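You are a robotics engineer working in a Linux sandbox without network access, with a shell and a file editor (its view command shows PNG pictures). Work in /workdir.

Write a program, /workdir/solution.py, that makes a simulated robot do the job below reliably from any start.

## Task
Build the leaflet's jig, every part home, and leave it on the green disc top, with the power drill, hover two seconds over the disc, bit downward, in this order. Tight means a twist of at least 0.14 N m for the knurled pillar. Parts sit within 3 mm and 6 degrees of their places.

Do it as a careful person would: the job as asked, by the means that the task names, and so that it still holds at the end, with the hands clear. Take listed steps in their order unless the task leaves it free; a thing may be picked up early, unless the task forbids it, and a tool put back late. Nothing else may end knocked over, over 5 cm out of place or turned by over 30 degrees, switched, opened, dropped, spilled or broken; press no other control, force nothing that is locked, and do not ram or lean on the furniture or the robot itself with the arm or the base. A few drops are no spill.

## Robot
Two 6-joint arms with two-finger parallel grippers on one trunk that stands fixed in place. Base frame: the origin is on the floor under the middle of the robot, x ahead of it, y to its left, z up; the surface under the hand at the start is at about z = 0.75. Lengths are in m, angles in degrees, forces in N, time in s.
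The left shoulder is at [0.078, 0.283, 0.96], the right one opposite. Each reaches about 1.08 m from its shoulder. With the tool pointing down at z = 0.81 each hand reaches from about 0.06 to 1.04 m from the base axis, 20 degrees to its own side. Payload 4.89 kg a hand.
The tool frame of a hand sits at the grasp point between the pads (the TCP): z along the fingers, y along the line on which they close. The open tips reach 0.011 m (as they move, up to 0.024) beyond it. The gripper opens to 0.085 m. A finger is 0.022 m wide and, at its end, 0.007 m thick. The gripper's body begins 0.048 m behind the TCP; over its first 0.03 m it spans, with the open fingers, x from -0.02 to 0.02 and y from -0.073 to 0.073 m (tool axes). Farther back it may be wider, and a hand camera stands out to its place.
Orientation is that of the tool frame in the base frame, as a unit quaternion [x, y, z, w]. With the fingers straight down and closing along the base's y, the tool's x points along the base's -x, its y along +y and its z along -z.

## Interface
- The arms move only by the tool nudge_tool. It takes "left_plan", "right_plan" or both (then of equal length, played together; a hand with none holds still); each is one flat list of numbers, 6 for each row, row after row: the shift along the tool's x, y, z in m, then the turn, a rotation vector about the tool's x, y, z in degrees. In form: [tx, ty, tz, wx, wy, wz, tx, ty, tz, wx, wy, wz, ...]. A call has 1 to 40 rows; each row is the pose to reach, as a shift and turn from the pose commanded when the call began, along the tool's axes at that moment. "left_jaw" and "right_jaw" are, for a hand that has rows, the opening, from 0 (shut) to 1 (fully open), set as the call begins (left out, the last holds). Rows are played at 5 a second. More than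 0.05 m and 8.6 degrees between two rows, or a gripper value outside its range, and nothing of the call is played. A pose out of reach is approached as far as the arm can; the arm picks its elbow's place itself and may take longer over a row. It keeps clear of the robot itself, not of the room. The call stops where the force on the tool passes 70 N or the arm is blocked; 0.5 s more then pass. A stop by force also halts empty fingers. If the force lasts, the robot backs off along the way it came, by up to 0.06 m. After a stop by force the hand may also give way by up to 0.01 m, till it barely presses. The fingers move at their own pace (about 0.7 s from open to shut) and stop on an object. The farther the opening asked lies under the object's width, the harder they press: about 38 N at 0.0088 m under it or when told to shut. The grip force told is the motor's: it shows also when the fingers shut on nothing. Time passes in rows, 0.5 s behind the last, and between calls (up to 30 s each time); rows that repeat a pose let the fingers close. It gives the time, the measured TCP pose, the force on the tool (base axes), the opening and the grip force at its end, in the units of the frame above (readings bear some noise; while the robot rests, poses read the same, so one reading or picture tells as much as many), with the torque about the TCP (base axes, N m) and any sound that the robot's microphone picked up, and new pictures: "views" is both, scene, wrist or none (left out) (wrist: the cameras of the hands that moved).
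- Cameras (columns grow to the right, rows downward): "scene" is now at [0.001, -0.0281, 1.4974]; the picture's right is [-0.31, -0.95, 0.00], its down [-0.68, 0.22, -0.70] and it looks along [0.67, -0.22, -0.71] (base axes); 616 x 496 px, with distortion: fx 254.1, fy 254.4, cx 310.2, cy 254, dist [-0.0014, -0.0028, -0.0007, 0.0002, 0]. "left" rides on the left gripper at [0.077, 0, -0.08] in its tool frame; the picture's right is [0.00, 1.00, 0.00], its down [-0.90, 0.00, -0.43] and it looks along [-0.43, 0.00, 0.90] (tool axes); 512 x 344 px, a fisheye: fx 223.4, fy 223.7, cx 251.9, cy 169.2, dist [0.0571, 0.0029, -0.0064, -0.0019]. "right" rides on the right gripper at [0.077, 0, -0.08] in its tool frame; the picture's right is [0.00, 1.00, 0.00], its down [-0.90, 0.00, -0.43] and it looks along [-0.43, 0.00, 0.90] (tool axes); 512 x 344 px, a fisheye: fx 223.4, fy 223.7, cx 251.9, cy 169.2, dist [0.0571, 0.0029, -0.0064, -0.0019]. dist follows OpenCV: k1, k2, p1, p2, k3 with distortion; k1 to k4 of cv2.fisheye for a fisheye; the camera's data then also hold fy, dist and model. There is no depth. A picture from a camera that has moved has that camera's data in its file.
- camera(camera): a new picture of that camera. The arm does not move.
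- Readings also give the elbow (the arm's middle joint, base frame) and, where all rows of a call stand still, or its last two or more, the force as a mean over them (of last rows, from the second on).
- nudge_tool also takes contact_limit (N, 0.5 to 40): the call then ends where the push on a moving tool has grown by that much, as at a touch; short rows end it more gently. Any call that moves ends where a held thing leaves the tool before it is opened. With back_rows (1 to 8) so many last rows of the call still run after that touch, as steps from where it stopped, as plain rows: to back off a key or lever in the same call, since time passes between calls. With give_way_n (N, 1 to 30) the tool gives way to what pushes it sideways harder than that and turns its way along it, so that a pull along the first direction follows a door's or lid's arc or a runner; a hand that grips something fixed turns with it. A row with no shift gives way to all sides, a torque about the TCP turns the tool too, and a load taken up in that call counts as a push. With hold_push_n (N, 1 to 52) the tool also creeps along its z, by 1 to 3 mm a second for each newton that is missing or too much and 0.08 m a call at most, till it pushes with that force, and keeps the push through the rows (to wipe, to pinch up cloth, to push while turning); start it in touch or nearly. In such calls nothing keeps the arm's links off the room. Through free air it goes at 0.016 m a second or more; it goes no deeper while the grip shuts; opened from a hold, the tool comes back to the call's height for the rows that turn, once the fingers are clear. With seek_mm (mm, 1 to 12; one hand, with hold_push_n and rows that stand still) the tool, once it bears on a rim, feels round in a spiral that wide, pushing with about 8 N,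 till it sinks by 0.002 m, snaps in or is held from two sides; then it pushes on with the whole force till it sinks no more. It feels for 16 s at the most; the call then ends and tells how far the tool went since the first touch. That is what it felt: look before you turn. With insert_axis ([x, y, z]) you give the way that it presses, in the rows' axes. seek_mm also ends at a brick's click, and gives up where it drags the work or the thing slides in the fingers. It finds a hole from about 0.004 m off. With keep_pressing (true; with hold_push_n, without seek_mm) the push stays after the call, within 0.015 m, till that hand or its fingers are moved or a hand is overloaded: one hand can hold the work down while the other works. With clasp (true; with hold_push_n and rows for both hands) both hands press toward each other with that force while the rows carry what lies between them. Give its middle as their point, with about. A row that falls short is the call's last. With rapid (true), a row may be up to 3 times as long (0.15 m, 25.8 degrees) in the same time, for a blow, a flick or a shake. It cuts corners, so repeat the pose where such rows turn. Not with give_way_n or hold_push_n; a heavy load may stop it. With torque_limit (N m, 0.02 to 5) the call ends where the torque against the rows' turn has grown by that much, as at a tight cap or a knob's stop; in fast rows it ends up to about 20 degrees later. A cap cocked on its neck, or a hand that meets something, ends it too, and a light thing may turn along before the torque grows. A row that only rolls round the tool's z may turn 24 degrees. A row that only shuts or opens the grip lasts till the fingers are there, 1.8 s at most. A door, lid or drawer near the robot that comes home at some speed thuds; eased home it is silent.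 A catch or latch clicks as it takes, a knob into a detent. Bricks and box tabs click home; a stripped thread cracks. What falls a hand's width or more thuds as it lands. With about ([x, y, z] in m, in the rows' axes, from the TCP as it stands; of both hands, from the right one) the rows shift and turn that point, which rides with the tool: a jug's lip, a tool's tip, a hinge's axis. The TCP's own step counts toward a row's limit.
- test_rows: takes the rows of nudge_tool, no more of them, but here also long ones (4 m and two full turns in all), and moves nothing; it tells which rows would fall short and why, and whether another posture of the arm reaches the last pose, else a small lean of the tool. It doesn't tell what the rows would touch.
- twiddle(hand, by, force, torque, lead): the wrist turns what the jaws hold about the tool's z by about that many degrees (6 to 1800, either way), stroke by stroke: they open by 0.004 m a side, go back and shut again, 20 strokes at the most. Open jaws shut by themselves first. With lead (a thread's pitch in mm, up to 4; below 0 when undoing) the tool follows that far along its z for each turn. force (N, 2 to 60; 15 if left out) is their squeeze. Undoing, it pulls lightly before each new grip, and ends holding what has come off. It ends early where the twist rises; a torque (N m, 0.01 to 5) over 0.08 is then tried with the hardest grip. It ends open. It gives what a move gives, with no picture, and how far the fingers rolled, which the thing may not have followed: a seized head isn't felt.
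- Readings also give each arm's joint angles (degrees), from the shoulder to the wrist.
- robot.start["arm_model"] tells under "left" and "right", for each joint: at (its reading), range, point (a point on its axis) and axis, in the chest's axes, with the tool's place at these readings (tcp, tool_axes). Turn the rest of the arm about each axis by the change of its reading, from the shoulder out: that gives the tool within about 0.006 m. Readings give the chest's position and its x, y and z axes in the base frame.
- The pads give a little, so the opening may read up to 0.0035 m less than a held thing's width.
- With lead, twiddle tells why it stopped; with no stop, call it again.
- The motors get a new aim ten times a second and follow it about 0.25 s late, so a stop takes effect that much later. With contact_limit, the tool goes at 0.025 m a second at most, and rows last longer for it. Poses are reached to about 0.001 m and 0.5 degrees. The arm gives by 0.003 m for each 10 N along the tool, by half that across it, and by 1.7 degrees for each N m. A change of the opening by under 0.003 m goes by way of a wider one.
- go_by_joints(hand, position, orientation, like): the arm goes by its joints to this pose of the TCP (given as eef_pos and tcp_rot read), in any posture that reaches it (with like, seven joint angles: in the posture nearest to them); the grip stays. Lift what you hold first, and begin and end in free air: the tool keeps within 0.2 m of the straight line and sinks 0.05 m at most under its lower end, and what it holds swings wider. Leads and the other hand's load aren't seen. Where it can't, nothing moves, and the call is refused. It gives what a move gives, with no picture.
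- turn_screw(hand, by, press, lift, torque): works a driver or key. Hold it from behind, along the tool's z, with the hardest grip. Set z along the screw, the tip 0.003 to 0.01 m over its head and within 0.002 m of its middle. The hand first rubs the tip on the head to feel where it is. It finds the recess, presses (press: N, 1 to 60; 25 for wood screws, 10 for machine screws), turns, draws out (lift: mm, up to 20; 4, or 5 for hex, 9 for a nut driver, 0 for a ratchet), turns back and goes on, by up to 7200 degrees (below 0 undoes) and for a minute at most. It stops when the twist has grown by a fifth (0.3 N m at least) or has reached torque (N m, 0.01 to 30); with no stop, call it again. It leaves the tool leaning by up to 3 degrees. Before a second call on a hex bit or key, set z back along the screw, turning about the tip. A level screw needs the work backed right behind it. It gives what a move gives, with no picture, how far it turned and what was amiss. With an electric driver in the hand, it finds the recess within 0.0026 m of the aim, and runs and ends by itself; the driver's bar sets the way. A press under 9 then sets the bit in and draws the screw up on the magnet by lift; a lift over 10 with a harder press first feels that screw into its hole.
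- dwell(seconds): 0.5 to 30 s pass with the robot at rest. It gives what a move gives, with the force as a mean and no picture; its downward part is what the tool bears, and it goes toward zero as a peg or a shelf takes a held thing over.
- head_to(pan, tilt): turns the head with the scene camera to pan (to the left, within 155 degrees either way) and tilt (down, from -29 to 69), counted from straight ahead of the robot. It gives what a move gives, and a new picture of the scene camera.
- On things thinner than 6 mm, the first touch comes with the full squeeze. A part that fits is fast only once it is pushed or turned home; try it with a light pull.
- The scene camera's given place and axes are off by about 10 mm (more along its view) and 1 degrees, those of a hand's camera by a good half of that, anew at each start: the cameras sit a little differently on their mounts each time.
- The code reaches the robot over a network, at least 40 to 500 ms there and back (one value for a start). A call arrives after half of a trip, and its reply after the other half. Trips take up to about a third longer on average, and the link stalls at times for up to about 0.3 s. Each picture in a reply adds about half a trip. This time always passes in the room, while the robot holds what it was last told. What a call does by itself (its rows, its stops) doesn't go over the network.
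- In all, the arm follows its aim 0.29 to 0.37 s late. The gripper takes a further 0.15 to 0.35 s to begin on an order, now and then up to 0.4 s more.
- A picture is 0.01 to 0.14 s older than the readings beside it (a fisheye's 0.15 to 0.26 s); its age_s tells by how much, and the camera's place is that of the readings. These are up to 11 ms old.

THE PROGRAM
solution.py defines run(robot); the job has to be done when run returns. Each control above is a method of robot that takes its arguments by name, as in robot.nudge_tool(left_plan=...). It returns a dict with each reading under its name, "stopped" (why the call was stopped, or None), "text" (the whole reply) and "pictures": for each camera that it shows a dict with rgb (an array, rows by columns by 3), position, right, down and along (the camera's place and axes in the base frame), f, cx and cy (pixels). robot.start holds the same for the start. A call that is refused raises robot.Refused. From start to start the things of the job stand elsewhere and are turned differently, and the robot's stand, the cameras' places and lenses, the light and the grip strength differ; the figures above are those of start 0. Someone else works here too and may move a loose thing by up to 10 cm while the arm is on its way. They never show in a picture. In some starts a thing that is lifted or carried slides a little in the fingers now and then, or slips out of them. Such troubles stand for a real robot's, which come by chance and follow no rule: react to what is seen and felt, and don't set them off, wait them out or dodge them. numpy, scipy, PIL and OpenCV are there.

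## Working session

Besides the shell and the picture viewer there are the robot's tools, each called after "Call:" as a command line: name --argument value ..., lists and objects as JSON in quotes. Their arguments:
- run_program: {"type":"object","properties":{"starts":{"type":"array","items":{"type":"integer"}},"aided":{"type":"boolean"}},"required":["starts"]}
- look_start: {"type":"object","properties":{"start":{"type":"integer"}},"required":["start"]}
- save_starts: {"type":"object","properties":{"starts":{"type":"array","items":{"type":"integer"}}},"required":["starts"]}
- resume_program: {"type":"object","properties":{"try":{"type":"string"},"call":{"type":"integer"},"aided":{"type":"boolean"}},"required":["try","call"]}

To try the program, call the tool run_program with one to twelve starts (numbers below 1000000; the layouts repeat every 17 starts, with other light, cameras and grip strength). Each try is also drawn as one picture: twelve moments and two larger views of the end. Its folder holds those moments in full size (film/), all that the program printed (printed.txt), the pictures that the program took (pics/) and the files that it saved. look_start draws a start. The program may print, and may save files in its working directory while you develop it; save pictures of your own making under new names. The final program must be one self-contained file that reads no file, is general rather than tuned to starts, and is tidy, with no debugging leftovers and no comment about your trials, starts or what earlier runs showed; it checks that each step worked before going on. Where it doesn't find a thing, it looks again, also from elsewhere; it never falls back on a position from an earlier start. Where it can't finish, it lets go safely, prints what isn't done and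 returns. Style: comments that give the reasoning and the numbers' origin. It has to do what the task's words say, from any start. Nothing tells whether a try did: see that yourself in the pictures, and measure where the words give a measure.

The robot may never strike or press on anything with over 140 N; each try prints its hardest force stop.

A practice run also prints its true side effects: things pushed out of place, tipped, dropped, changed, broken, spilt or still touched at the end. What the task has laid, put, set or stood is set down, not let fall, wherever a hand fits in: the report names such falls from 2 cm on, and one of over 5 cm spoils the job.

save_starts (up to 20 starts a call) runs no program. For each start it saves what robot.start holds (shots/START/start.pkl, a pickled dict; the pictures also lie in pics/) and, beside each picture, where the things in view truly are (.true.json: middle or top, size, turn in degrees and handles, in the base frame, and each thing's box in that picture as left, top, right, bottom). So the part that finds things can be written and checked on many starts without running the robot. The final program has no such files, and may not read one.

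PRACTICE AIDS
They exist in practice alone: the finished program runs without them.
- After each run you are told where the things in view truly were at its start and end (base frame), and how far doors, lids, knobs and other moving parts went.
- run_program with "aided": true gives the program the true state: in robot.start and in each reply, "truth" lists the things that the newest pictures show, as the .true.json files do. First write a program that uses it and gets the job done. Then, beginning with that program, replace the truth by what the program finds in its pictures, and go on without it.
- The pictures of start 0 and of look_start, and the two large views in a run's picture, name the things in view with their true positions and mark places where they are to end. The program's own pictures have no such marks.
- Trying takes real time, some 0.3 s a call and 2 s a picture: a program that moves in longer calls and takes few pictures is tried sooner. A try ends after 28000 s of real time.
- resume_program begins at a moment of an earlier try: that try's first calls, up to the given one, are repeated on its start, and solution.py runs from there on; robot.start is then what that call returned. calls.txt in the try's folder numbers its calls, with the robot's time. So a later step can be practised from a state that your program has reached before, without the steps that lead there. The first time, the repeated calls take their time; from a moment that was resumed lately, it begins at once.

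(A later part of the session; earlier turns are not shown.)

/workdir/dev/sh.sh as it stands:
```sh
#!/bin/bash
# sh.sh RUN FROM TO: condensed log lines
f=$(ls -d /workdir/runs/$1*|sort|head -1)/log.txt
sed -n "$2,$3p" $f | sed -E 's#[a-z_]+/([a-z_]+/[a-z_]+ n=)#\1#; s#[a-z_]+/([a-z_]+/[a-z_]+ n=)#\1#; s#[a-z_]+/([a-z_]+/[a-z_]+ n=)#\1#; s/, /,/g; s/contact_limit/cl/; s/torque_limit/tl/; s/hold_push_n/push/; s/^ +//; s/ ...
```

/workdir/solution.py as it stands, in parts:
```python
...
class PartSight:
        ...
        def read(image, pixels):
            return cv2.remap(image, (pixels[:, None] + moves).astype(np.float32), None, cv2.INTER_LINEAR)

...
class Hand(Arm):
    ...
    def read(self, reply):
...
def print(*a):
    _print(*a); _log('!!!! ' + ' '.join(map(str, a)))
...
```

Call:
run_program --starts '[65,76,74,75,77,87]' --aided true

```text
start 65: the program ran to its end; ended at 1167 s after 514 calls; force stops 0; side effects: none; picture: runs/035_start65/film.png
truly, at the start (base frame, m): green disc top top [0.831, -0.414, 0.997], turned 0.0 degrees; jig base middle [0.815, 0.26, 0.777], turned -90.0 degrees; jig bridge middle [0.732, 0.26, 0.776], turned -90.0 degrees; knurled pillar middle [0.655, 0.355, 0.78], turned 0.0 degrees; drill bush middle [0.573, 0.27, 0.762], turned 156.0 degrees; knurled pillar middle [0.655, 0.295, 0.78], turned 0.0 degrees; drill bush middle [0.581, 0.127, 0.762], turned 143.0 degrees; power drill middle [0.856, 0.017, 0.888], turned 147.0 degrees; round green disc middle [0.832, -0.414, 0.888], turned 0.0 degrees; drill chuck middle [0.751, 0.085, 0.948], turned to 0.0 degrees (shut 0.0, open 360.0)
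truly, at the end (base frame, m): green disc top top [0.831, -0.414, 0.997], turned 0.0 degrees; jig base middle [0.837, -0.502, 1.004], turned 0.0 degrees; jig bridge middle [0.837, -0.502, 1.032], turned 0.0 degrees; drill bush middle [0.815, -0.503, 1.038], turned 113.0 degrees; knurled pillar middle [0.775, -0.502, 1.022], turned -91.0 degrees; drill bush middle [0.859, -0.502, 1.038], turned 113.0 degrees; power drill middle [0.852, 0.015, 0.888], turned 147.0 degrees; round green disc middle [0.832, -0.414, 0.888], turned 0.0 degrees
truly, parts that move: drill chuck turns from 0 (shut) to 360 (open) degrees: 0 at the start, 0 to 0 on the way, -0 at the end; drill torque collar turns from 0 (shut) to 240 (open) degrees: 240 at the start, 240 to 240 on the way, 240 at the end; drill speed switch slides from 0 (shut) to 12 (open) mm: 0 at the start, 0 to 0 on the way, -0 at the end; drill trigger slides from 0 (shut) to 9 (open) mm: -0 at the start, -0 to -0 on the way, -0 at the end; battery release button turns from 0 (shut) to 12 (open) degrees: -0 at the start, -0 to -0 on the way, -0 at the end; drill direction switch slides from -5 (shut) to 5 (open) mm: 5 at the start, 5 to 5 on the way, 5 at the end
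fit pillar: injected drop
fit pillar: injected drop
fit bush: injected drop
fit bush: the bush 2 slipped out of the fingers

start 76: the program ran to its end; ended at 1340 s after 579 calls; force stops 0; side effects: none; picture: runs/035_start76/film.png
truly, at the start (base frame, m): green disc top top [0.836, -0.462, 0.997], turned 0.0 degrees; jig base middle [0.815, 0.16, 0.777], turned -90.0 degrees; jig bridge middle [0.732, 0.16, 0.776], turned -90.0 degrees; knurled pillar middle [0.655, 0.255, 0.78], turned 0.0 degrees; drill bush middle [0.543, 0.099, 0.762], turned 2.0 degrees; knurled pillar middle [0.552, 0.145, 0.771], turned -159.0 degrees; drill bush middle [0.578, -0.082, 0.762], turned 64.0 degrees; power drill middle [1.02, -0.025, 0.888], turned 150.0 degrees; round green disc middle [0.836, -0.462, 0.888], turned 0.0 degrees
truly, at the end (base frame, m): green disc top top [0.836, -0.462, 0.997], turned 0.0 degrees; jig base middle [0.837, -0.553, 1.004], turned -3.0 degrees; jig bridge middle [0.838, -0.553, 1.032], turned -3.0 degrees; knurled pillar middle [0.776, -0.549, 1.022], turned -122.0 degrees; drill bush middle [0.816, -0.552, 1.038], turned -55.0 degrees; drill bush middle [0.86, -0.554, 1.038], turned -25.0 degrees; power drill middle [1.017, -0.026, 0.888], turned 149.0 degrees; round green disc middle [0.836, -0.462, 0.888], turned 0.0 degrees
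truly, parts that move: drill chuck turns from 0 (shut) to 360 (open) degrees: 0 at the start, 0 to 0 on the way, 0 at the end; drill torque collar turns from 0 (shut) to 240 (open) degrees: 240 at the start, 240 to 240 on the way, 240 at the end; drill trigger slides from 0 (shut) to 9 (open) mm: -0 at the start, -0 to -0 on the way, -0 at the end; battery release button turns from 0 (shut) to 12 (open) degrees: -0 at the start, -0 to -0 on the way, -0 at the end; drill direction switch slides from -5 (shut) to 5 (open) mm: 5 at the start, 5 to 5 on the way, 5 at the end; drill speed switch slides from 0 (shut) to 12 (open) mm: 0 at the start, 0 to 0 on the way, 0 at the end
fit pillar: injected drop
fit pillar: the fingers met something on the way to the pillar 2
fit pillar: injected drop
fit bush: injected drop
fit bush: injected drop

start 74: the program ran to its end; ended at 1895 s after 791 calls; force stops 0; side effects: none; picture: runs/035_start74/film.png
truly, at the start (base frame, m): green disc top top [0.712, -0.388, 0.997], turned 0.0 degrees; jig base middle [0.715, 0.26, 0.777], turned -90.0 degrees; jig bridge middle [0.632, 0.26, 0.776], turned -90.0 degrees; knurled pillar middle [0.554, 0.035, 0.771], turned 152.0 degrees; drill bush middle [0.477, 0.119, 0.762], turned 41.0 degrees; knurled pillar middle [0.469, 0.288, 0.771], turned -160.0 degrees; drill bush middle [0.555, 0.165, 0.77], turned 0.0 degrees; power drill middle [0.806, 0.046, 0.888], turned 164.0 degrees; round green disc middle [0.713, -0.388, 0.888], turned 0.0 degrees
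truly, at the end (base frame, m): green disc top top [0.712, -0.388, 0.997], turned 0.0 degrees; jig base middle [0.706, 0.26, 0.777], turned -98.0 degrees; jig bridge middle [0.632, 0.26, 0.776], turned -90.0 degrees; drill bush middle [0.477, 0.119, 0.762], turned 41.0 degrees; knurled pillar middle [0.714, 0.322, 0.794], turned -29.0 degrees; drill bush middle [0.555, 0.165, 0.77], turned 0.0 degrees; power drill middle [0.806, 0.046, 0.888], turned 164.0 degrees; round green disc middle [0.713, -0.388, 0.888], turned 0.0 degrees
truly, parts that move: drill chuck turns from 0 (shut) to 360 (open) degrees: 0 at the start, 0 to 0 on the way, 0 at the end; drill torque collar turns from 0 (shut) to 240 (open) degrees: 240 at the start, 240 to 240 on the way, 240 at the end; drill speed switch slides from 0 (shut) to 12 (open) mm: 0 at the start, 0 to 0 on the way, 0 at the end; drill trigger slides from 0 (shut) to 9 (open) mm: -0 at the start, -0 to -0 on the way, -0 at the end; battery release button turns from 0 (shut) to 12 (open) degrees: -0 at the start, -0 to -0 on the way, -0 at the end; drill direction switch slides from -5 (shut) to 5 (open) mm: 5 at the start, 5 to 5 on the way, 5 at the end
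fit pillar: the pillar 1 slipped out of the fingers
fit pillar: injected drop
fit pillar: no pillar is in sight
fit pillar: no pillar is in sight
fit pillar: no pillar is in sight
fit pillar: no pillar is in sight
fit pillar: no pillar is in sight
fit pillar: no pillar is in sight
fit pillar: no pillar is in sight
fit pillar: there is no room to take the pillar 1
fit pillar: no pillar is in sight
Not done: fit pillar, fit bridge, fit bush, fit bush, jig to disc, hover drill

start 75: the program ran to its end; ended at 1186 s after 542 calls; force stops 0; side effects: none; picture: runs/035_start75/film.png
truly, at the start (base frame, m): green disc top top [0.754, -0.417, 0.997], turned -2.0 degrees; jig base middle [0.765, 0.21, 0.777], turned -90.0 degrees; jig bridge middle [0.682, 0.21, 0.776], turned -90.0 degrees; knurled pillar middle [0.53, 0.329, 0.771], turned 73.0 degrees; drill bush middle [0.641, 0.039, 0.762], turned -147.0 degrees; knurled pillar middle [0.605, 0.245, 0.78], turned 0.0 degrees; drill bush middle [0.494, 0.125, 0.762], turned -157.0 degrees; power drill middle [0.988, 0.011, 0.888], turned -164.0 degrees; round green disc middle [0.754, -0.417, 0.888], turned -2.0 degrees
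truly, at the end (base frame, m): green disc top top [0.754, -0.417, 0.997], turned -2.0 degrees; jig base middle [0.757, -0.502, 1.004], turned -179.0 degrees; jig bridge middle [0.757, -0.502, 1.032], turned -179.0 degrees; knurled pillar middle [0.695, -0.503, 1.022], turned -113.0 degrees; drill bush middle [0.779, -0.502, 1.038], turned 23.0 degrees; drill bush middle [0.735, -0.502, 1.038], turned -44.0 degrees; power drill middle [0.982, 0.012, 0.888], turned -167.0 degrees; round green disc middle [0.754, -0.417, 0.888], turned -2.0 degrees
truly, parts that move: drill chuck turns from 0 (shut) to 360 (open) degrees: 0 at the start, 0 to 0 on the way, -0 at the end; drill torque collar turns from 0 (shut) to 240 (open) degrees: 240 at the start, 240 to 240 on the way, 240 at the end; battery release button turns from 0 (shut) to 12 (open) degrees: -0 at the start, -0 to -0 on the way, -0 at the end; drill speed switch slides from 0 (shut) to 12 (open) mm: 0 at the start, 0 to 0 on the way, 0 at the end; drill trigger slides from 0 (shut) to 9 (open) mm: -0 at the start, -0 to -0 on the way, -0 at the end; drill direction switch slides from -5 (shut) to 5 (open) mm: 5 at the start, 5 to 5 on the way, 5 at the end
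fit pillar: injected drop
fit pillar: injected drop
fit pillar: the pillar 1 slipped out of the fingers
fit bush: injected drop
fit bush: injected drop

start 77: the program ran to its end; ended at 1052 s after 494 calls; force stops 0; side effects: none; picture: runs/035_start77/film.png
truly, at the start (base frame, m): green disc top top [0.775, -0.36, 0.997], turned 3.0 degrees; jig base middle [0.765, 0.26, 0.777], turned -90.0 degrees; jig bridge middle [0.682, 0.26, 0.776], turned -90.0 degrees; knurled pillar middle [0.605, 0.355, 0.78], turned 0.0 degrees; drill bush middle [0.546, 0.061, 0.762], turned -2.0 degrees; knurled pillar middle [0.605, 0.295, 0.78], turned 0.0 degrees; drill bush middle [0.505, 0.187, 0.762], turned -106.0 degrees; power drill middle [0.956, 0.083, 0.888], turned -164.0 degrees; round green disc middle [0.775, -0.36, 0.888], turned 3.0 degrees
truly, at the end (base frame, m): green disc top top [0.775, -0.36, 0.997], turned 3.0 degrees; jig base middle [0.807, -0.45, 1.004], turned 4.0 degrees; jig bridge middle [0.807, -0.45, 1.032], turned 4.0 degrees; drill bush middle [0.829, -0.448, 1.038], turned -46.0 degrees; knurled pillar middle [0.746, -0.454, 1.022], turned -140.0 degrees; drill bush middle [0.785, -0.452, 1.038], turned -155.0 degrees; power drill middle [0.951, 0.083, 0.888], turned -164.0 degrees; round green disc middle [0.775, -0.36, 0.888], turned 3.0 degrees
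truly, parts that move: drill chuck turns from 0 (shut) to 360 (open) degrees: 0 at the start, 0 to 0 on the way, 0 at the end; drill torque collar turns from 0 (shut) to 240 (open) degrees: 240 at the start, 240 to 240 on the way, 240 at the end; drill speed switch slides from 0 (shut) to 12 (open) mm: 0 at the start, 0 to 0 on the way, 0 at the end; drill trigger slides from 0 (shut) to 9 (open) mm: -0 at the start, -0 to -0 on the way, -0 at the end; battery release button turns from 0 (shut) to 12 (open) degrees: -0 at the start, -0 to -0 on the way, -0 at the end; drill direction switch slides from -5 (shut) to 5 (open) mm: 5 at the start, 5 to 5 on the way, 5 at the end
fit pillar: injected drop
fit pillar: injected drop
fit bush: injected drop
fit bush: injected drop

start 87: the program ran to its end; ended at 1791 s after 807 calls; force stops 0; side effects: jig pillar0 on the floor; picture: runs/035_start87/film.png
truly, at the start (base frame, m): green disc top top [0.824, -0.497, 0.997], turned 1.0 degrees; jig base middle [0.815, 0.21, 0.777], turned -90.0 degrees; jig bridge middle [0.732, 0.21, 0.776], turned -90.0 degrees; knurled pillar middle [0.655, 0.305, 0.78], turned 0.0 degrees; drill bush middle [0.558, 0.302, 0.762], turned -72.0 degrees; knurled pillar middle [0.588, 0.068, 0.771], turned -81.0 degrees; drill bush middle [0.655, 0.115, 0.77], turned 0.0 degrees; power drill middle [1.003, 0.042, 0.888], turned 157.0 degrees; round green disc middle [0.824, -0.497, 0.888], turned 1.0 degrees
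truly, at the end (base frame, m): green disc top top [0.824, -0.497, 0.997], turned 1.0 degrees; jig base middle [0.811, 0.273, 0.777], turned -97.0 degrees; jig bridge middle [0.732, 0.211, 0.776], turned -90.0 degrees; knurled pillar middle [0.805, 0.473, 0.039], turned -80.0 degrees; drill bush middle [0.558, 0.302, 0.762], turned -72.0 degrees; knurled pillar middle [0.818, 0.334, 0.794], turned -52.0 degrees; drill bush middle [0.655, 0.116, 0.77], turned 0.0 degrees; power drill middle [1.003, 0.042, 0.888], turned 157.0 degrees; round green disc middle [0.824, -0.497, 0.888], turned 1.0 degrees
truly, parts that move: drill chuck turns from 0 (shut) to 360 (open) degrees: 0 at the start, 0 to 0 on the way, 0 at the end; drill torque collar turns from 0 (shut) to 240 (open) degrees: 240 at the start, 240 to 240 on the way, 240 at the end; drill speed switch slides from 0 (shut) to 12 (open) mm: 0 at the start, 0 to 0 on the way, 0 at the end; drill trigger slides from 0 (shut) to 9 (open) mm: -0 at the start, -0 to -0 on the way, -0 at the end; battery release button turns from 0 (shut) to 12 (open) degrees: -0 at the start, -0 to -0 on the way, -0 at the end; drill direction switch slides from -5 (shut) to 5 (open) mm: 5 at the start, 5 to 5 on the way, 5 at the end
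fit pillar: injected drop
fit pillar: no pillar is in sight
fit pillar: no pillar is in sight
fit pillar: no pillar is in sight
fit pillar: no pillar is in sight
fit pillar: no pillar is in sight
fit pillar: no pillar is in sight
fit pillar: no pillar is in sight
fit pillar: no pillar is in sight
fit pillar: no pillar is in sight
fit pillar: no pillar is in sight
Not done: fit pillar, fit bridge, fit bush, fit bush, jig to disc, hover drill
```

```bash
cd /workdir; grep -n '!!!!\|====\|INJECT' runs/035_start74/log.txt | head -30; n=$(grep -n INJECT runs/035_start74/log.txt | tail -1 | cut -d: -f1); X="travel/go\|look_at/rest" W=220 dev/sh.sh 035_start74 $((n-3)) $((n+110))
```

```text
1:==== survey () t=0.0
50:==== fit_pillar (0,) t=59.2
72:!!!! fit pillar: the pillar 1 slipped out of the fingers
201:==== fit_pillar (3,) t=334.2
225:INJECT at 0.92 [0.6826, 0.1851, 0.8425]
229:!!!! fit pillar: injected drop
340:!!!! fit pillar: no pillar is in sight
449:!!!! fit pillar: no pillar is in sight
558:!!!! fit pillar: no pillar is in sight
666:!!!! fit pillar: no pillar is in sight
775:!!!! fit pillar: no pillar is in sight
884:!!!! fit pillar: no pillar is in sight
992:!!!! fit pillar: no pillar is in sight
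1020:!!!! fit pillar: there is no room to take the pillar 1
1128:!!!! fit pillar: no pillar is in sight
1130:==== return_drill () t=1891.6
1131:==== clear_hands () t=1891.6
1133:!!!! Not done: fit pillar, fit bridge, fit bush, fit bush, jig to disc, hover drill
365.7 l grasp/rest n=3 0.016 p=[0.5537,0.0368,0.7872] yaw=-0.3 lean=0.2 F=[0.1,0.0,0.2] w=0.0245 g=30.9 
367.6 l carry_low/go n=4  p=[0.5525,0.0373,0.8122] yaw=-0.3 lean=0.2 F=[0.1,0.3,-0.4] w=0.0245 g=30.7 
INJECT at 0.92 [0.6826,0.1851,0.8425]
372.9 l fit_pillar/go n=2  p=[0.6835,0.1845,0.847] yaw=-40.9 lean=0.1 F=[-0.1,0.5,-1.4] w=0.0245 g=30.8 
374.5 l fit_pillar/go n=4  p=[0.6832,0.1844,0.8473] yaw=-42.0 lean=20.1 F=[-0.5,0.2,-1.0] w=0.0245 g=30.8 
376.5 l let_go/rest n=3 0.046 p=[0.6832,0.1844,0.8473] yaw=-42.0 lean=20.1 F=[-0.0,-0.0,-0.2] w=0.0453 g=0.1 
!!!! fit pillar: injected drop
(v 37) TRUE pillar [0.799,-0.17,0.763] yaw 123.0 tilt 90
match_plate [0.631,0.2615,0.782] -90.0 [0.85,0.34,0.39,0.85]
(v 38) match_plate [0.7049,0.2612,0.784] -97.7 [0.77,0.41,0.37,0.77]
(v 39 40 41) spot_board [0.639,0.2625,0.77] 0.0 
spot_parts [[0.401,-0.003],[0.404,-0.029],[0.502,0.363],[0.46,0.364]] 
spot_parts [[0.553,0.168],[0.475,0.121]] 
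(v 42 43) fit_part [0.3803,-0.0251,0.7608] tilt 90 az 118 [0.0,0.17] 
spot_parts [[0.401,-0.003],[0.404,-0.029],[0.502,0.363],[0.46,0.364]] 
spot_parts [[0.553,0.168],[0.475,0.121]] 
(v 44 45) fit_part [0.3889,-0.047,0.7603] tilt 116 az 132 [0.05,0.07] 
(v 46 47 48) spot_parts [[0.55,0.408],[0.391,-0.023],[0.539,0.064],[0.334,0.081]] 
spot_parts [[0.548,0.168],[0.476,0.121]] 
(v 49 50) fit_part [0.5454,0.4182,0.7603] tilt 116 az 22 [0.08,0.02] 
spot_parts [[0.55,0.408],[0.391,-0.023],[0.539,0.064],[0.334,0.081]] 
spot_parts [[0.548,0.168],[0.476,0.121]] 
(v 51 52) fit_part [0.5449,0.0685,0.76] tilt 90 az -0 [0.01,0.1] 
(v 53 54 55) spot_parts [[0.803,0.198],[0.512,0.412],[0.803,0.237],[0.841,0.285]] 
spot_parts [[0.556,0.168]] 
(v 56) TRUE leaflet [1.18,0.234,0.883] yaw -85.0 tilt 0
(v 57) fit_part [0.8161,0.2013,0.7608] tilt 90 az 88 [0.04,0.08] 
spot_parts [[0.803,0.198],[0.512,0.412],[0.803,0.237],[0.841,0.285]] 
spot_parts [[0.556,0.168]] 
(v 58 59) fit_part [0.5012,0.385,0.7615] tilt 70 az -92 [0.06,0.15] 
(v 60 61 62) spot_parts [[0.403,-0.014],[0.674,0.411],[0.407,0.231],[0.5,0.367]] 
spot_parts [[0.55,0.168],[0.475,0.123]] 
(v 63 64) fit_part [0.6958,0.4291,0.7595] tilt 52 az 2 [0.09,0.08] 
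spot_parts [[0.403,-0.014],[0.674,0.411],[0.407,0.231],[0.5,0.367]] 
spot_parts [[0.55,0.168],[0.475,0.123]] 
(v 65 66) fit_part [0.4298,0.2422,0.7575] tilt 62 az 0 [0.02,0.1] 
(v 67 68 69) spot_parts [[0.601,0.414],[0.766,0.361],[0.641,0.412],[0.851,0.277]] 
spot_parts [] 
(v 70 71) fit_part [0.6102,0.4265,0.7603] tilt 116 az -176 [0.08,0.07] 
spot_parts [[0.601,0.414],[0.766,0.361],[0.641,0.412],[0.851,0.277]] 
spot_parts [] 
```

```bash
cd /workdir && n=$(grep -n INJECT runs/035_start87/log.txt | tail -1 | cut -d: -f1); W=200 dev/sh.sh 035_start87 $((n-3)) $((n+14)); for r in runs/03[345]*; do grep -A8 INJECT $r/log.txt | grep "INJECT\|TRUE knurled" | tr -s ' ' | tr '\n' ' ' | sed "s#^#$(basename $r) #; s/knurled //g; s/yaw [-0-9.]* //g" | cut -c1-330; echo; done
```

```text
110.3 l grasp/rest n=3 0.016 p=[0.6567,0.3071,0.7957] yaw=0.1 lean=0.3 F=[0.3,-1.6,0.3] w=0.0248 g=19.6 
111.8 l carry_low/go n=3  p=[0.6574,0.307,0.8135] yaw=0.1 lean=0.4 F=[-0.3,0.5,-0.4] w=0.0248 g=19.0 
118.6 l carry_low/go n=19 {'cl': 4} p=[0.7897,0.3294,0.8303] yaw=25.1 lean=0.3 F=[0.0,-1.3,-1.0] w=0.0248 g=19.0 
INJECT at 0.83 [0.7897,0.3294,0.8303]
119.7 l fit_pillar/go n=2  p=[0.7896,0.3295,0.8341] yaw=25.1 lean=0.3 F=[-0.2,-0.3,-0.6] w=0.0248 g=18.9 
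121.3 l fit_pillar/go n=4  p=[0.7904,0.3296,0.8343] yaw=23.3 lean=19.9 F=[-0.1,-0.3,-0.6] w=0.0248 g=18.9 
123.3 l let_go/rest n=3 0.046 p=[0.7904,0.3297,0.8342] yaw=23.3 lean=19.9 F=[0.1,0.1,0.1] w=0.0461 g=0.1 ['heard: thud,thud']
!!!! fit pillar: injected drop
124.5 l withdraw/go n=2  p=[0.7932,0.3287,0.8443] yaw=23.3 lean=19.9 F=[0.2,-0.4,0.7] w=0.0461 g=0.1 
(v 20) TRUE jig base [0.817,0.272,0.777] yaw -90.0 tilt 0
TRUE jig bridge [0.732,0.211,0.776] yaw -90.0 tilt 0
TRUE pillar [0.805,0.473,0.039] yaw -80.0 tilt 90
TRUE bush [0.655,0.116,0.77] yaw 0.0 tilt 0
TRUE jig board [0.74,0.211,0.76] yaw -90.0 tilt 0
match_plate [0.7332,0.2119,0.782] -90.2 [0.88,0.39,0.37,0.88]
033_start61 INJECT off [-0.0046, -0.004, 0.0] INJECT off [-0.0016, 0.0058, 0.0] 

033_start63 INJECT off [-0.0026, 0.0062, 0.0] INJECT off [-0.0001, 0.0062, 0.0] 


033_start67 INJECT off [0.0025, -0.0054, 0.0] INJECT off [-0.0014, 0.0036, 0.0] 

033_start80 INJECT off [0.0026, -0.0031, 0.0] INJECT off [-0.0036, -0.0009, 0.0] 

033_start82 INJECT off [-0.0009, -0.0046, 0.0] INJECT off [-0.005, 0.0, 0.0] 


033_start85 INJECT off [-0.0005, -0.0057, 0.0] INJECT off [0.0042, -0.0055, 0.0] 

034_start65 INJECT at 0.51 [0.7329, 0.2711, 0.8293] 

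034_start68 INJECT at 0.68 [0.6562, 0.3725, 0.8242] INJECT at 0.78 [0.6454, 0.2773, 0.8309]  TRUE pillar [0.586, 0.328, 0.783] tilt 116 INJECT at 0.64 [0.6127, 0.292, 0.8186] INJECT at 0.41 [0.5944, 0.1384, 0.819] 

034_start70 INJECT at 0.43 [0.721, 0.3174, 0.8173] INJECT at 0.33 [0.6594, 0.114, 0.8513]  TRUE pillar [0.706, -0.028, 0.763] tilt 90 INJECT at 0.46 [0.7263, 0.199, 0.8156] INJECT at 0.40 [0.654, 0.2808, 0.8186] 

034_start71 INJECT at 0.67 [0.6828, 0.3053, 0.8306]  TRUE pillar [0.626, 0.29, 0.783] tilt 116 INJECT at 0.26 [0.5721, 0.1226, 0.818] INJECT at 0.89 [0.7363, 0.2905, 0.864] INJECT at 0.54 [0.6416, 0.2827, 0.8196] 

034_start72 INJECT at 0.67 [0.727, 0.2123, 0.8269] INJECT at 0.74 [0.76, 0.0438, 0.8352]  TRUE pillar [0.784, 0.036, 0.783] tilt 116 INJECT at 0.66 [0.7698, 0.1233, 0.847] INJECT at 0.80 [0.7674, 0.1202, 0.8552] 

034_start73 INJECT at 0.65 [0.81, 0.2921, 0.8284] 

034_start76 INJECT at 0.77 [0.7739, 0.2749, 0.8312]  TRUE pillar [0.745, 0.287, 0.783] tilt 116 INJECT at 0.46 [0.662, 0.1512, 0.8182] INJECT at 0.29 [0.6178, 0.1391, 0.818] INJECT at 0.28 [0.6374, -0.0056, 0.7968] 

034_start83 INJECT at 0.89 [0.7222, 0.1644, 0.8336] 

035_start65 INJECT at 0.93 [0.7991, 0.3186, 0.8319] INJECT at 0.54 [0.7418, 0.2673, 0.8282] INJECT at 0.33 [0.6564, 0.274, 0.8193] 

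035_start74 INJECT at 0.92 [0.6826, 0.1851, 0.8425]  TRUE pillar [0.799, -0.17, 0.763] tilt 90 

035_start75 INJECT at 0.74 [0.7234, 0.2676, 0.8288] INJECT at 0.71 [0.6877, 0.201, 0.8322] INJECT at 0.44 [0.693, 0.1239, 0.8237] INJECT at 0.68 [0.671, 0.1691, 0.8198] 

035_start76 INJECT at 0.33 [0.7084, 0.2635, 0.8209] INJECT at 0.77 [0.7451, 0.1536, 0.8184] INJECT at 0.58 [0.6983, 0.1797, 0.8182] INJECT at 0.87 [0.7786, 0.1574, 0.8642] 

035_start77 INJECT at 0.86 [0.7408, 0.3178, 0.8307] INJECT at 0.92 [0.752, 0.2103, 0.8307] INJECT at 0.56 [0.6488, 0.2406, 0.8197] INJECT at 0.55 [0.6654, 0.1585, 0.818] 

035_start87 INJECT at 0.83 [0.7897, 0.3294, 0.8303] 
```

```bash
cd /workdir && ./build.sh && awk 'length>120' solution.py | wc -l && grep -n -i "trial\|start [0-9]\|earlier run\|debug\|inject\|truth\|pickle\|open(" solution.py; cat src/35_drill.py; sed -n '/^def fit_part/,/^    return lie, scores/p' solution.py; python3 - <<'E'
import ast,re
s=open('/workdir/solution.py').read(); t=ast.parse(s)
names=[n.name for n in ast.walk(t) if isinstance(n,(ast.FunctionDef,ast.ClassDef))]+[x.id for n in t.body if isinstance(n,ast.Assign) for g in n.targets for x in ast.walk(g) if isinstance(x,ast.Name)]
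print('unused:',[n for n in names if len(re.findall(r'\b'+n+r'\b',s))<2])
E
```

```text
1957 solution.py
0


# ---------------------------------------------------------------- ways to hold the drill

CARRY_Z = BOARD_Z + 0.018  # of the drill's foot on its way over table and board: too low for a fall to harm
NEEDS = (0.012, 0.004)  # clearance for that way: what is wished for, and what will do if the drill stands by the disc


def head_grip(drill, lean, flip, skew):
    """From above, over the centre of mass, so that the drill hangs upright. Leaning back gains reach.

    The housing narrows toward the chuck, so the drill hangs on the pads' rear edges, 0.011 to 0.018 behind the
    TCP. Beyond a lean of 35 degrees the TCP must stay over the bit's axis, for the gripper's body to clear it.
    """
    ahead, over = np.interp(lean, (0, 30, 40), (0.012, 0.015, 0.018)), np.interp(lean, (35, 45), (0.003, 0.009))
    return within(drill, DRILL_HEAD + (ahead, 0, over)), tool(drill.yaw + 180 + skew, lean) @ turn("z", flip)


def handle_grip(drill, side, pitch=0):
    """From the side, fingers before and behind the handle: with the bit down, the drill lies on one of them.

    The fingers point 22 degrees down, so that the camera under them clears the board.
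    """
    return within(drill, DRILL_HANDLE), turn("z", drill.yaw) @ turn("y", pitch + HANDLE_SLANT) @ tool(-90 * side, 68)


def carrying(start, end, style):
    """Goals that carry the drill upright from over one pose to over another."""
    return [head_grip(Pose(at(start.place + (end.place - start.place) * t, CARRY_Z),
                           start.yaw + wrap(end.yaw - start.yaw) * t), *style) for t in np.linspace(0, 1, 4)]


def plan_hover(arm, drill):
    """The clearest way from the standing drill to the hover: (clearance, side, goals from the grip on).

    On the way the drill only yaws and pitches: leant sideways, it could slide out past the fingertips.
    """
    best = (-1.0, None, None)
    for side in (1, -1):
        grip = handle_grip(drill, side)
        gap = arm.gap([backed(grip, 0.07), grip], OPENING, ("drill",))
        if gap <= 0:
            continue
        load = held(balls_of(drill, DRILL_SHAPE), *grip)
        clear = at(grip[0] + 0.06 * heading(bearing(arm.root - grip[0])), DISC_Z + 0.16)
        for off in (0, -25, 25):  # the fingers point about along the arm
            yaw = bearing(arm.room.disc - arm.root) + off + side * 112  # a quarter turn and the fingers' 22 degrees
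            over = arm.room.disc + UP * 0.13 + turn("z", yaw) @ turn("y", 90) @ (DRILL_HANDLE - DRILL_TIP)
            way = [raised(grip, 0.03)]
            for t in np.linspace(0, 1, 4):
                _, axes = handle_grip(Pose(clear, drill.yaw + wrap(yaw - drill.yaw) * t), side, 90 * t)
                way.append((clear + (over - clear) * t, axes))
            way.append(raised(way[-1], -0.08))  # the tip is then 0.05 over the disc's middle
            least = min(gap, arm.gap(way, HANDLE_DEPTH, ("drill", "board", "table"), load))
            if least > best[0] + 0.005:
                best = (least, side, way)
    return best


def plan_carry(arms, start, end, needs=NEEDS):
    """An arm and a head grip that can take the drill from one pose to another, or None.

    With the camera toward the chuck the hand can lean by 30 degrees; turned round (flip), by 45.
    """
    styles = [(lean, 0, 0) for lean in range(0, 31, 5)]
    styles += [(lean, 180, skew) for skew in (0, 6, -6) for lean in (35, 40, 45)]
    for need, style, arm in itertools.product(needs, styles, arms):
        grips = [head_grip(pose, *style) for pose in (start, end)]
        if all(arm.gap([raised(backed(grip, 0.03), 0.05), grip], OPENING, ("drill",)) > need for grip in grips):
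            load = held(balls_of(start, DRILL_SHAPE), *grips[0])
            if arm.gap(carrying(start, end, style), HEAD_WIDTH, ("drill", "board", "table"), load) > need:
                return arm, style
    return None


def plan_stand(left, right, drill, board):
    """Where on the board to stand the drill, so that the right hand has room to take it by the handle."""
    stands, skip = [], ("drill", "board", "table")
    for x, y, off in itertools.product((-0.045, 0.0), (-0.055, 0.0, 0.055), (0, -15, 15, -30)):
        middle = within(board, (x, y, 0))
        for side in (1, -1):
            yaw = bearing(middle - right.root) - 8 + off + 90 * side
            stand = Pose(middle - heading(yaw) * DRILL_SHAPE[0][0][0], yaw)
            grip = handle_grip(stand, side)
            gap = min(right.gap([grip], OPENING, skip), right.room.gap(balls_of(stand, DRILL_SHAPE), skip))
            stands.append((min(gap, 0.03) - 1e-4 * abs(wrap(yaw - drill.yaw)), gap, stand))
    stands.sort(key=lambda s: -s[0])  # the roomiest first, then the least turned
    for need, (_, gap, stand) in itertools.product(NEEDS, stands):
        if gap > 0.012 and plan_carry((left, right), drill, stand, (need,)) and plan_hover(right, stand)[0] > 0.012:
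            return stand
    return None
def fit_part(views, part, kinds, reach):
    """Fits a part from the best lies of each kind, shifted by up to `reach`. Returns its lie and each view's score."""
    sights = [PartSight(view, part) for view in views]

    def ranked(lies, shifts):
        found = []
        for lie in lies:
            scores = np.mean([sight.scores(lie, shifts) for sight in sights], 0)
            found.append((scores.max(), Lie(lie.middle + shifts[scores.argmax()], lie.axis)))
        return sorted(found, key=lambda pair: -pair[0])

    def refined(lie, tips=(0,)):
        """Each angle that is left free fits any picture a little better, so it has to earn that."""
        turns = (0,) if abs(lie.axis[2]) > 0.999 else (-1, 0, 1)
        for swing, step in ((8, 0.001), (6, 0.0007), (4, 0.0005), (2, 0.0003)):
            axes = [turn("z", bearing(lie.axis) + a * swing) @ turn("y", tilt_of(lie.axis) + b * swing) @ UP
                    for a in turns for b in tips]
            score, lie = ranked([Lie(lie.middle, axis) for axis in axes], CUBE * step)[0]
        return score / (1.05 if any(turns) else 1) / (1.1 if any(tips) else 1), lie

    shifts = level_grid((0, 0), (reach, reach), 0, 0.0015).reshape(-1, 3)
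    starts = [lie for lies in kinds for n, (_, lie) in enumerate(ranked(lies, shifts)) if n < 6 or lie.axis[2] > 0.999]
    fits = sorted(map(refined, starts), key=lambda pair: -pair[0])
    fits += [refined(lie, (-1, 0, 1)) for _, lie in fits[:3] if abs(lie.axis[2]) < 0.999]  # it may lean on something
    _, lie = max(fits, key=lambda pair: pair[0])
    scores = [sight.scores(lie, np.zeros((1, 3)))[0] for sight in sights]
    if lie.axis[2] > 0.999:  # the pictures give the height within 0.003; what it stands on gives it better
        heights = [other.middle[2] for other in starts if other.axis[2] > 0.999]
        lie = Lie(at(lie.middle, min(heights, key=lambda z: abs(z - lie.middle[2]))), UP)
    return lie, scores
unused: []
```

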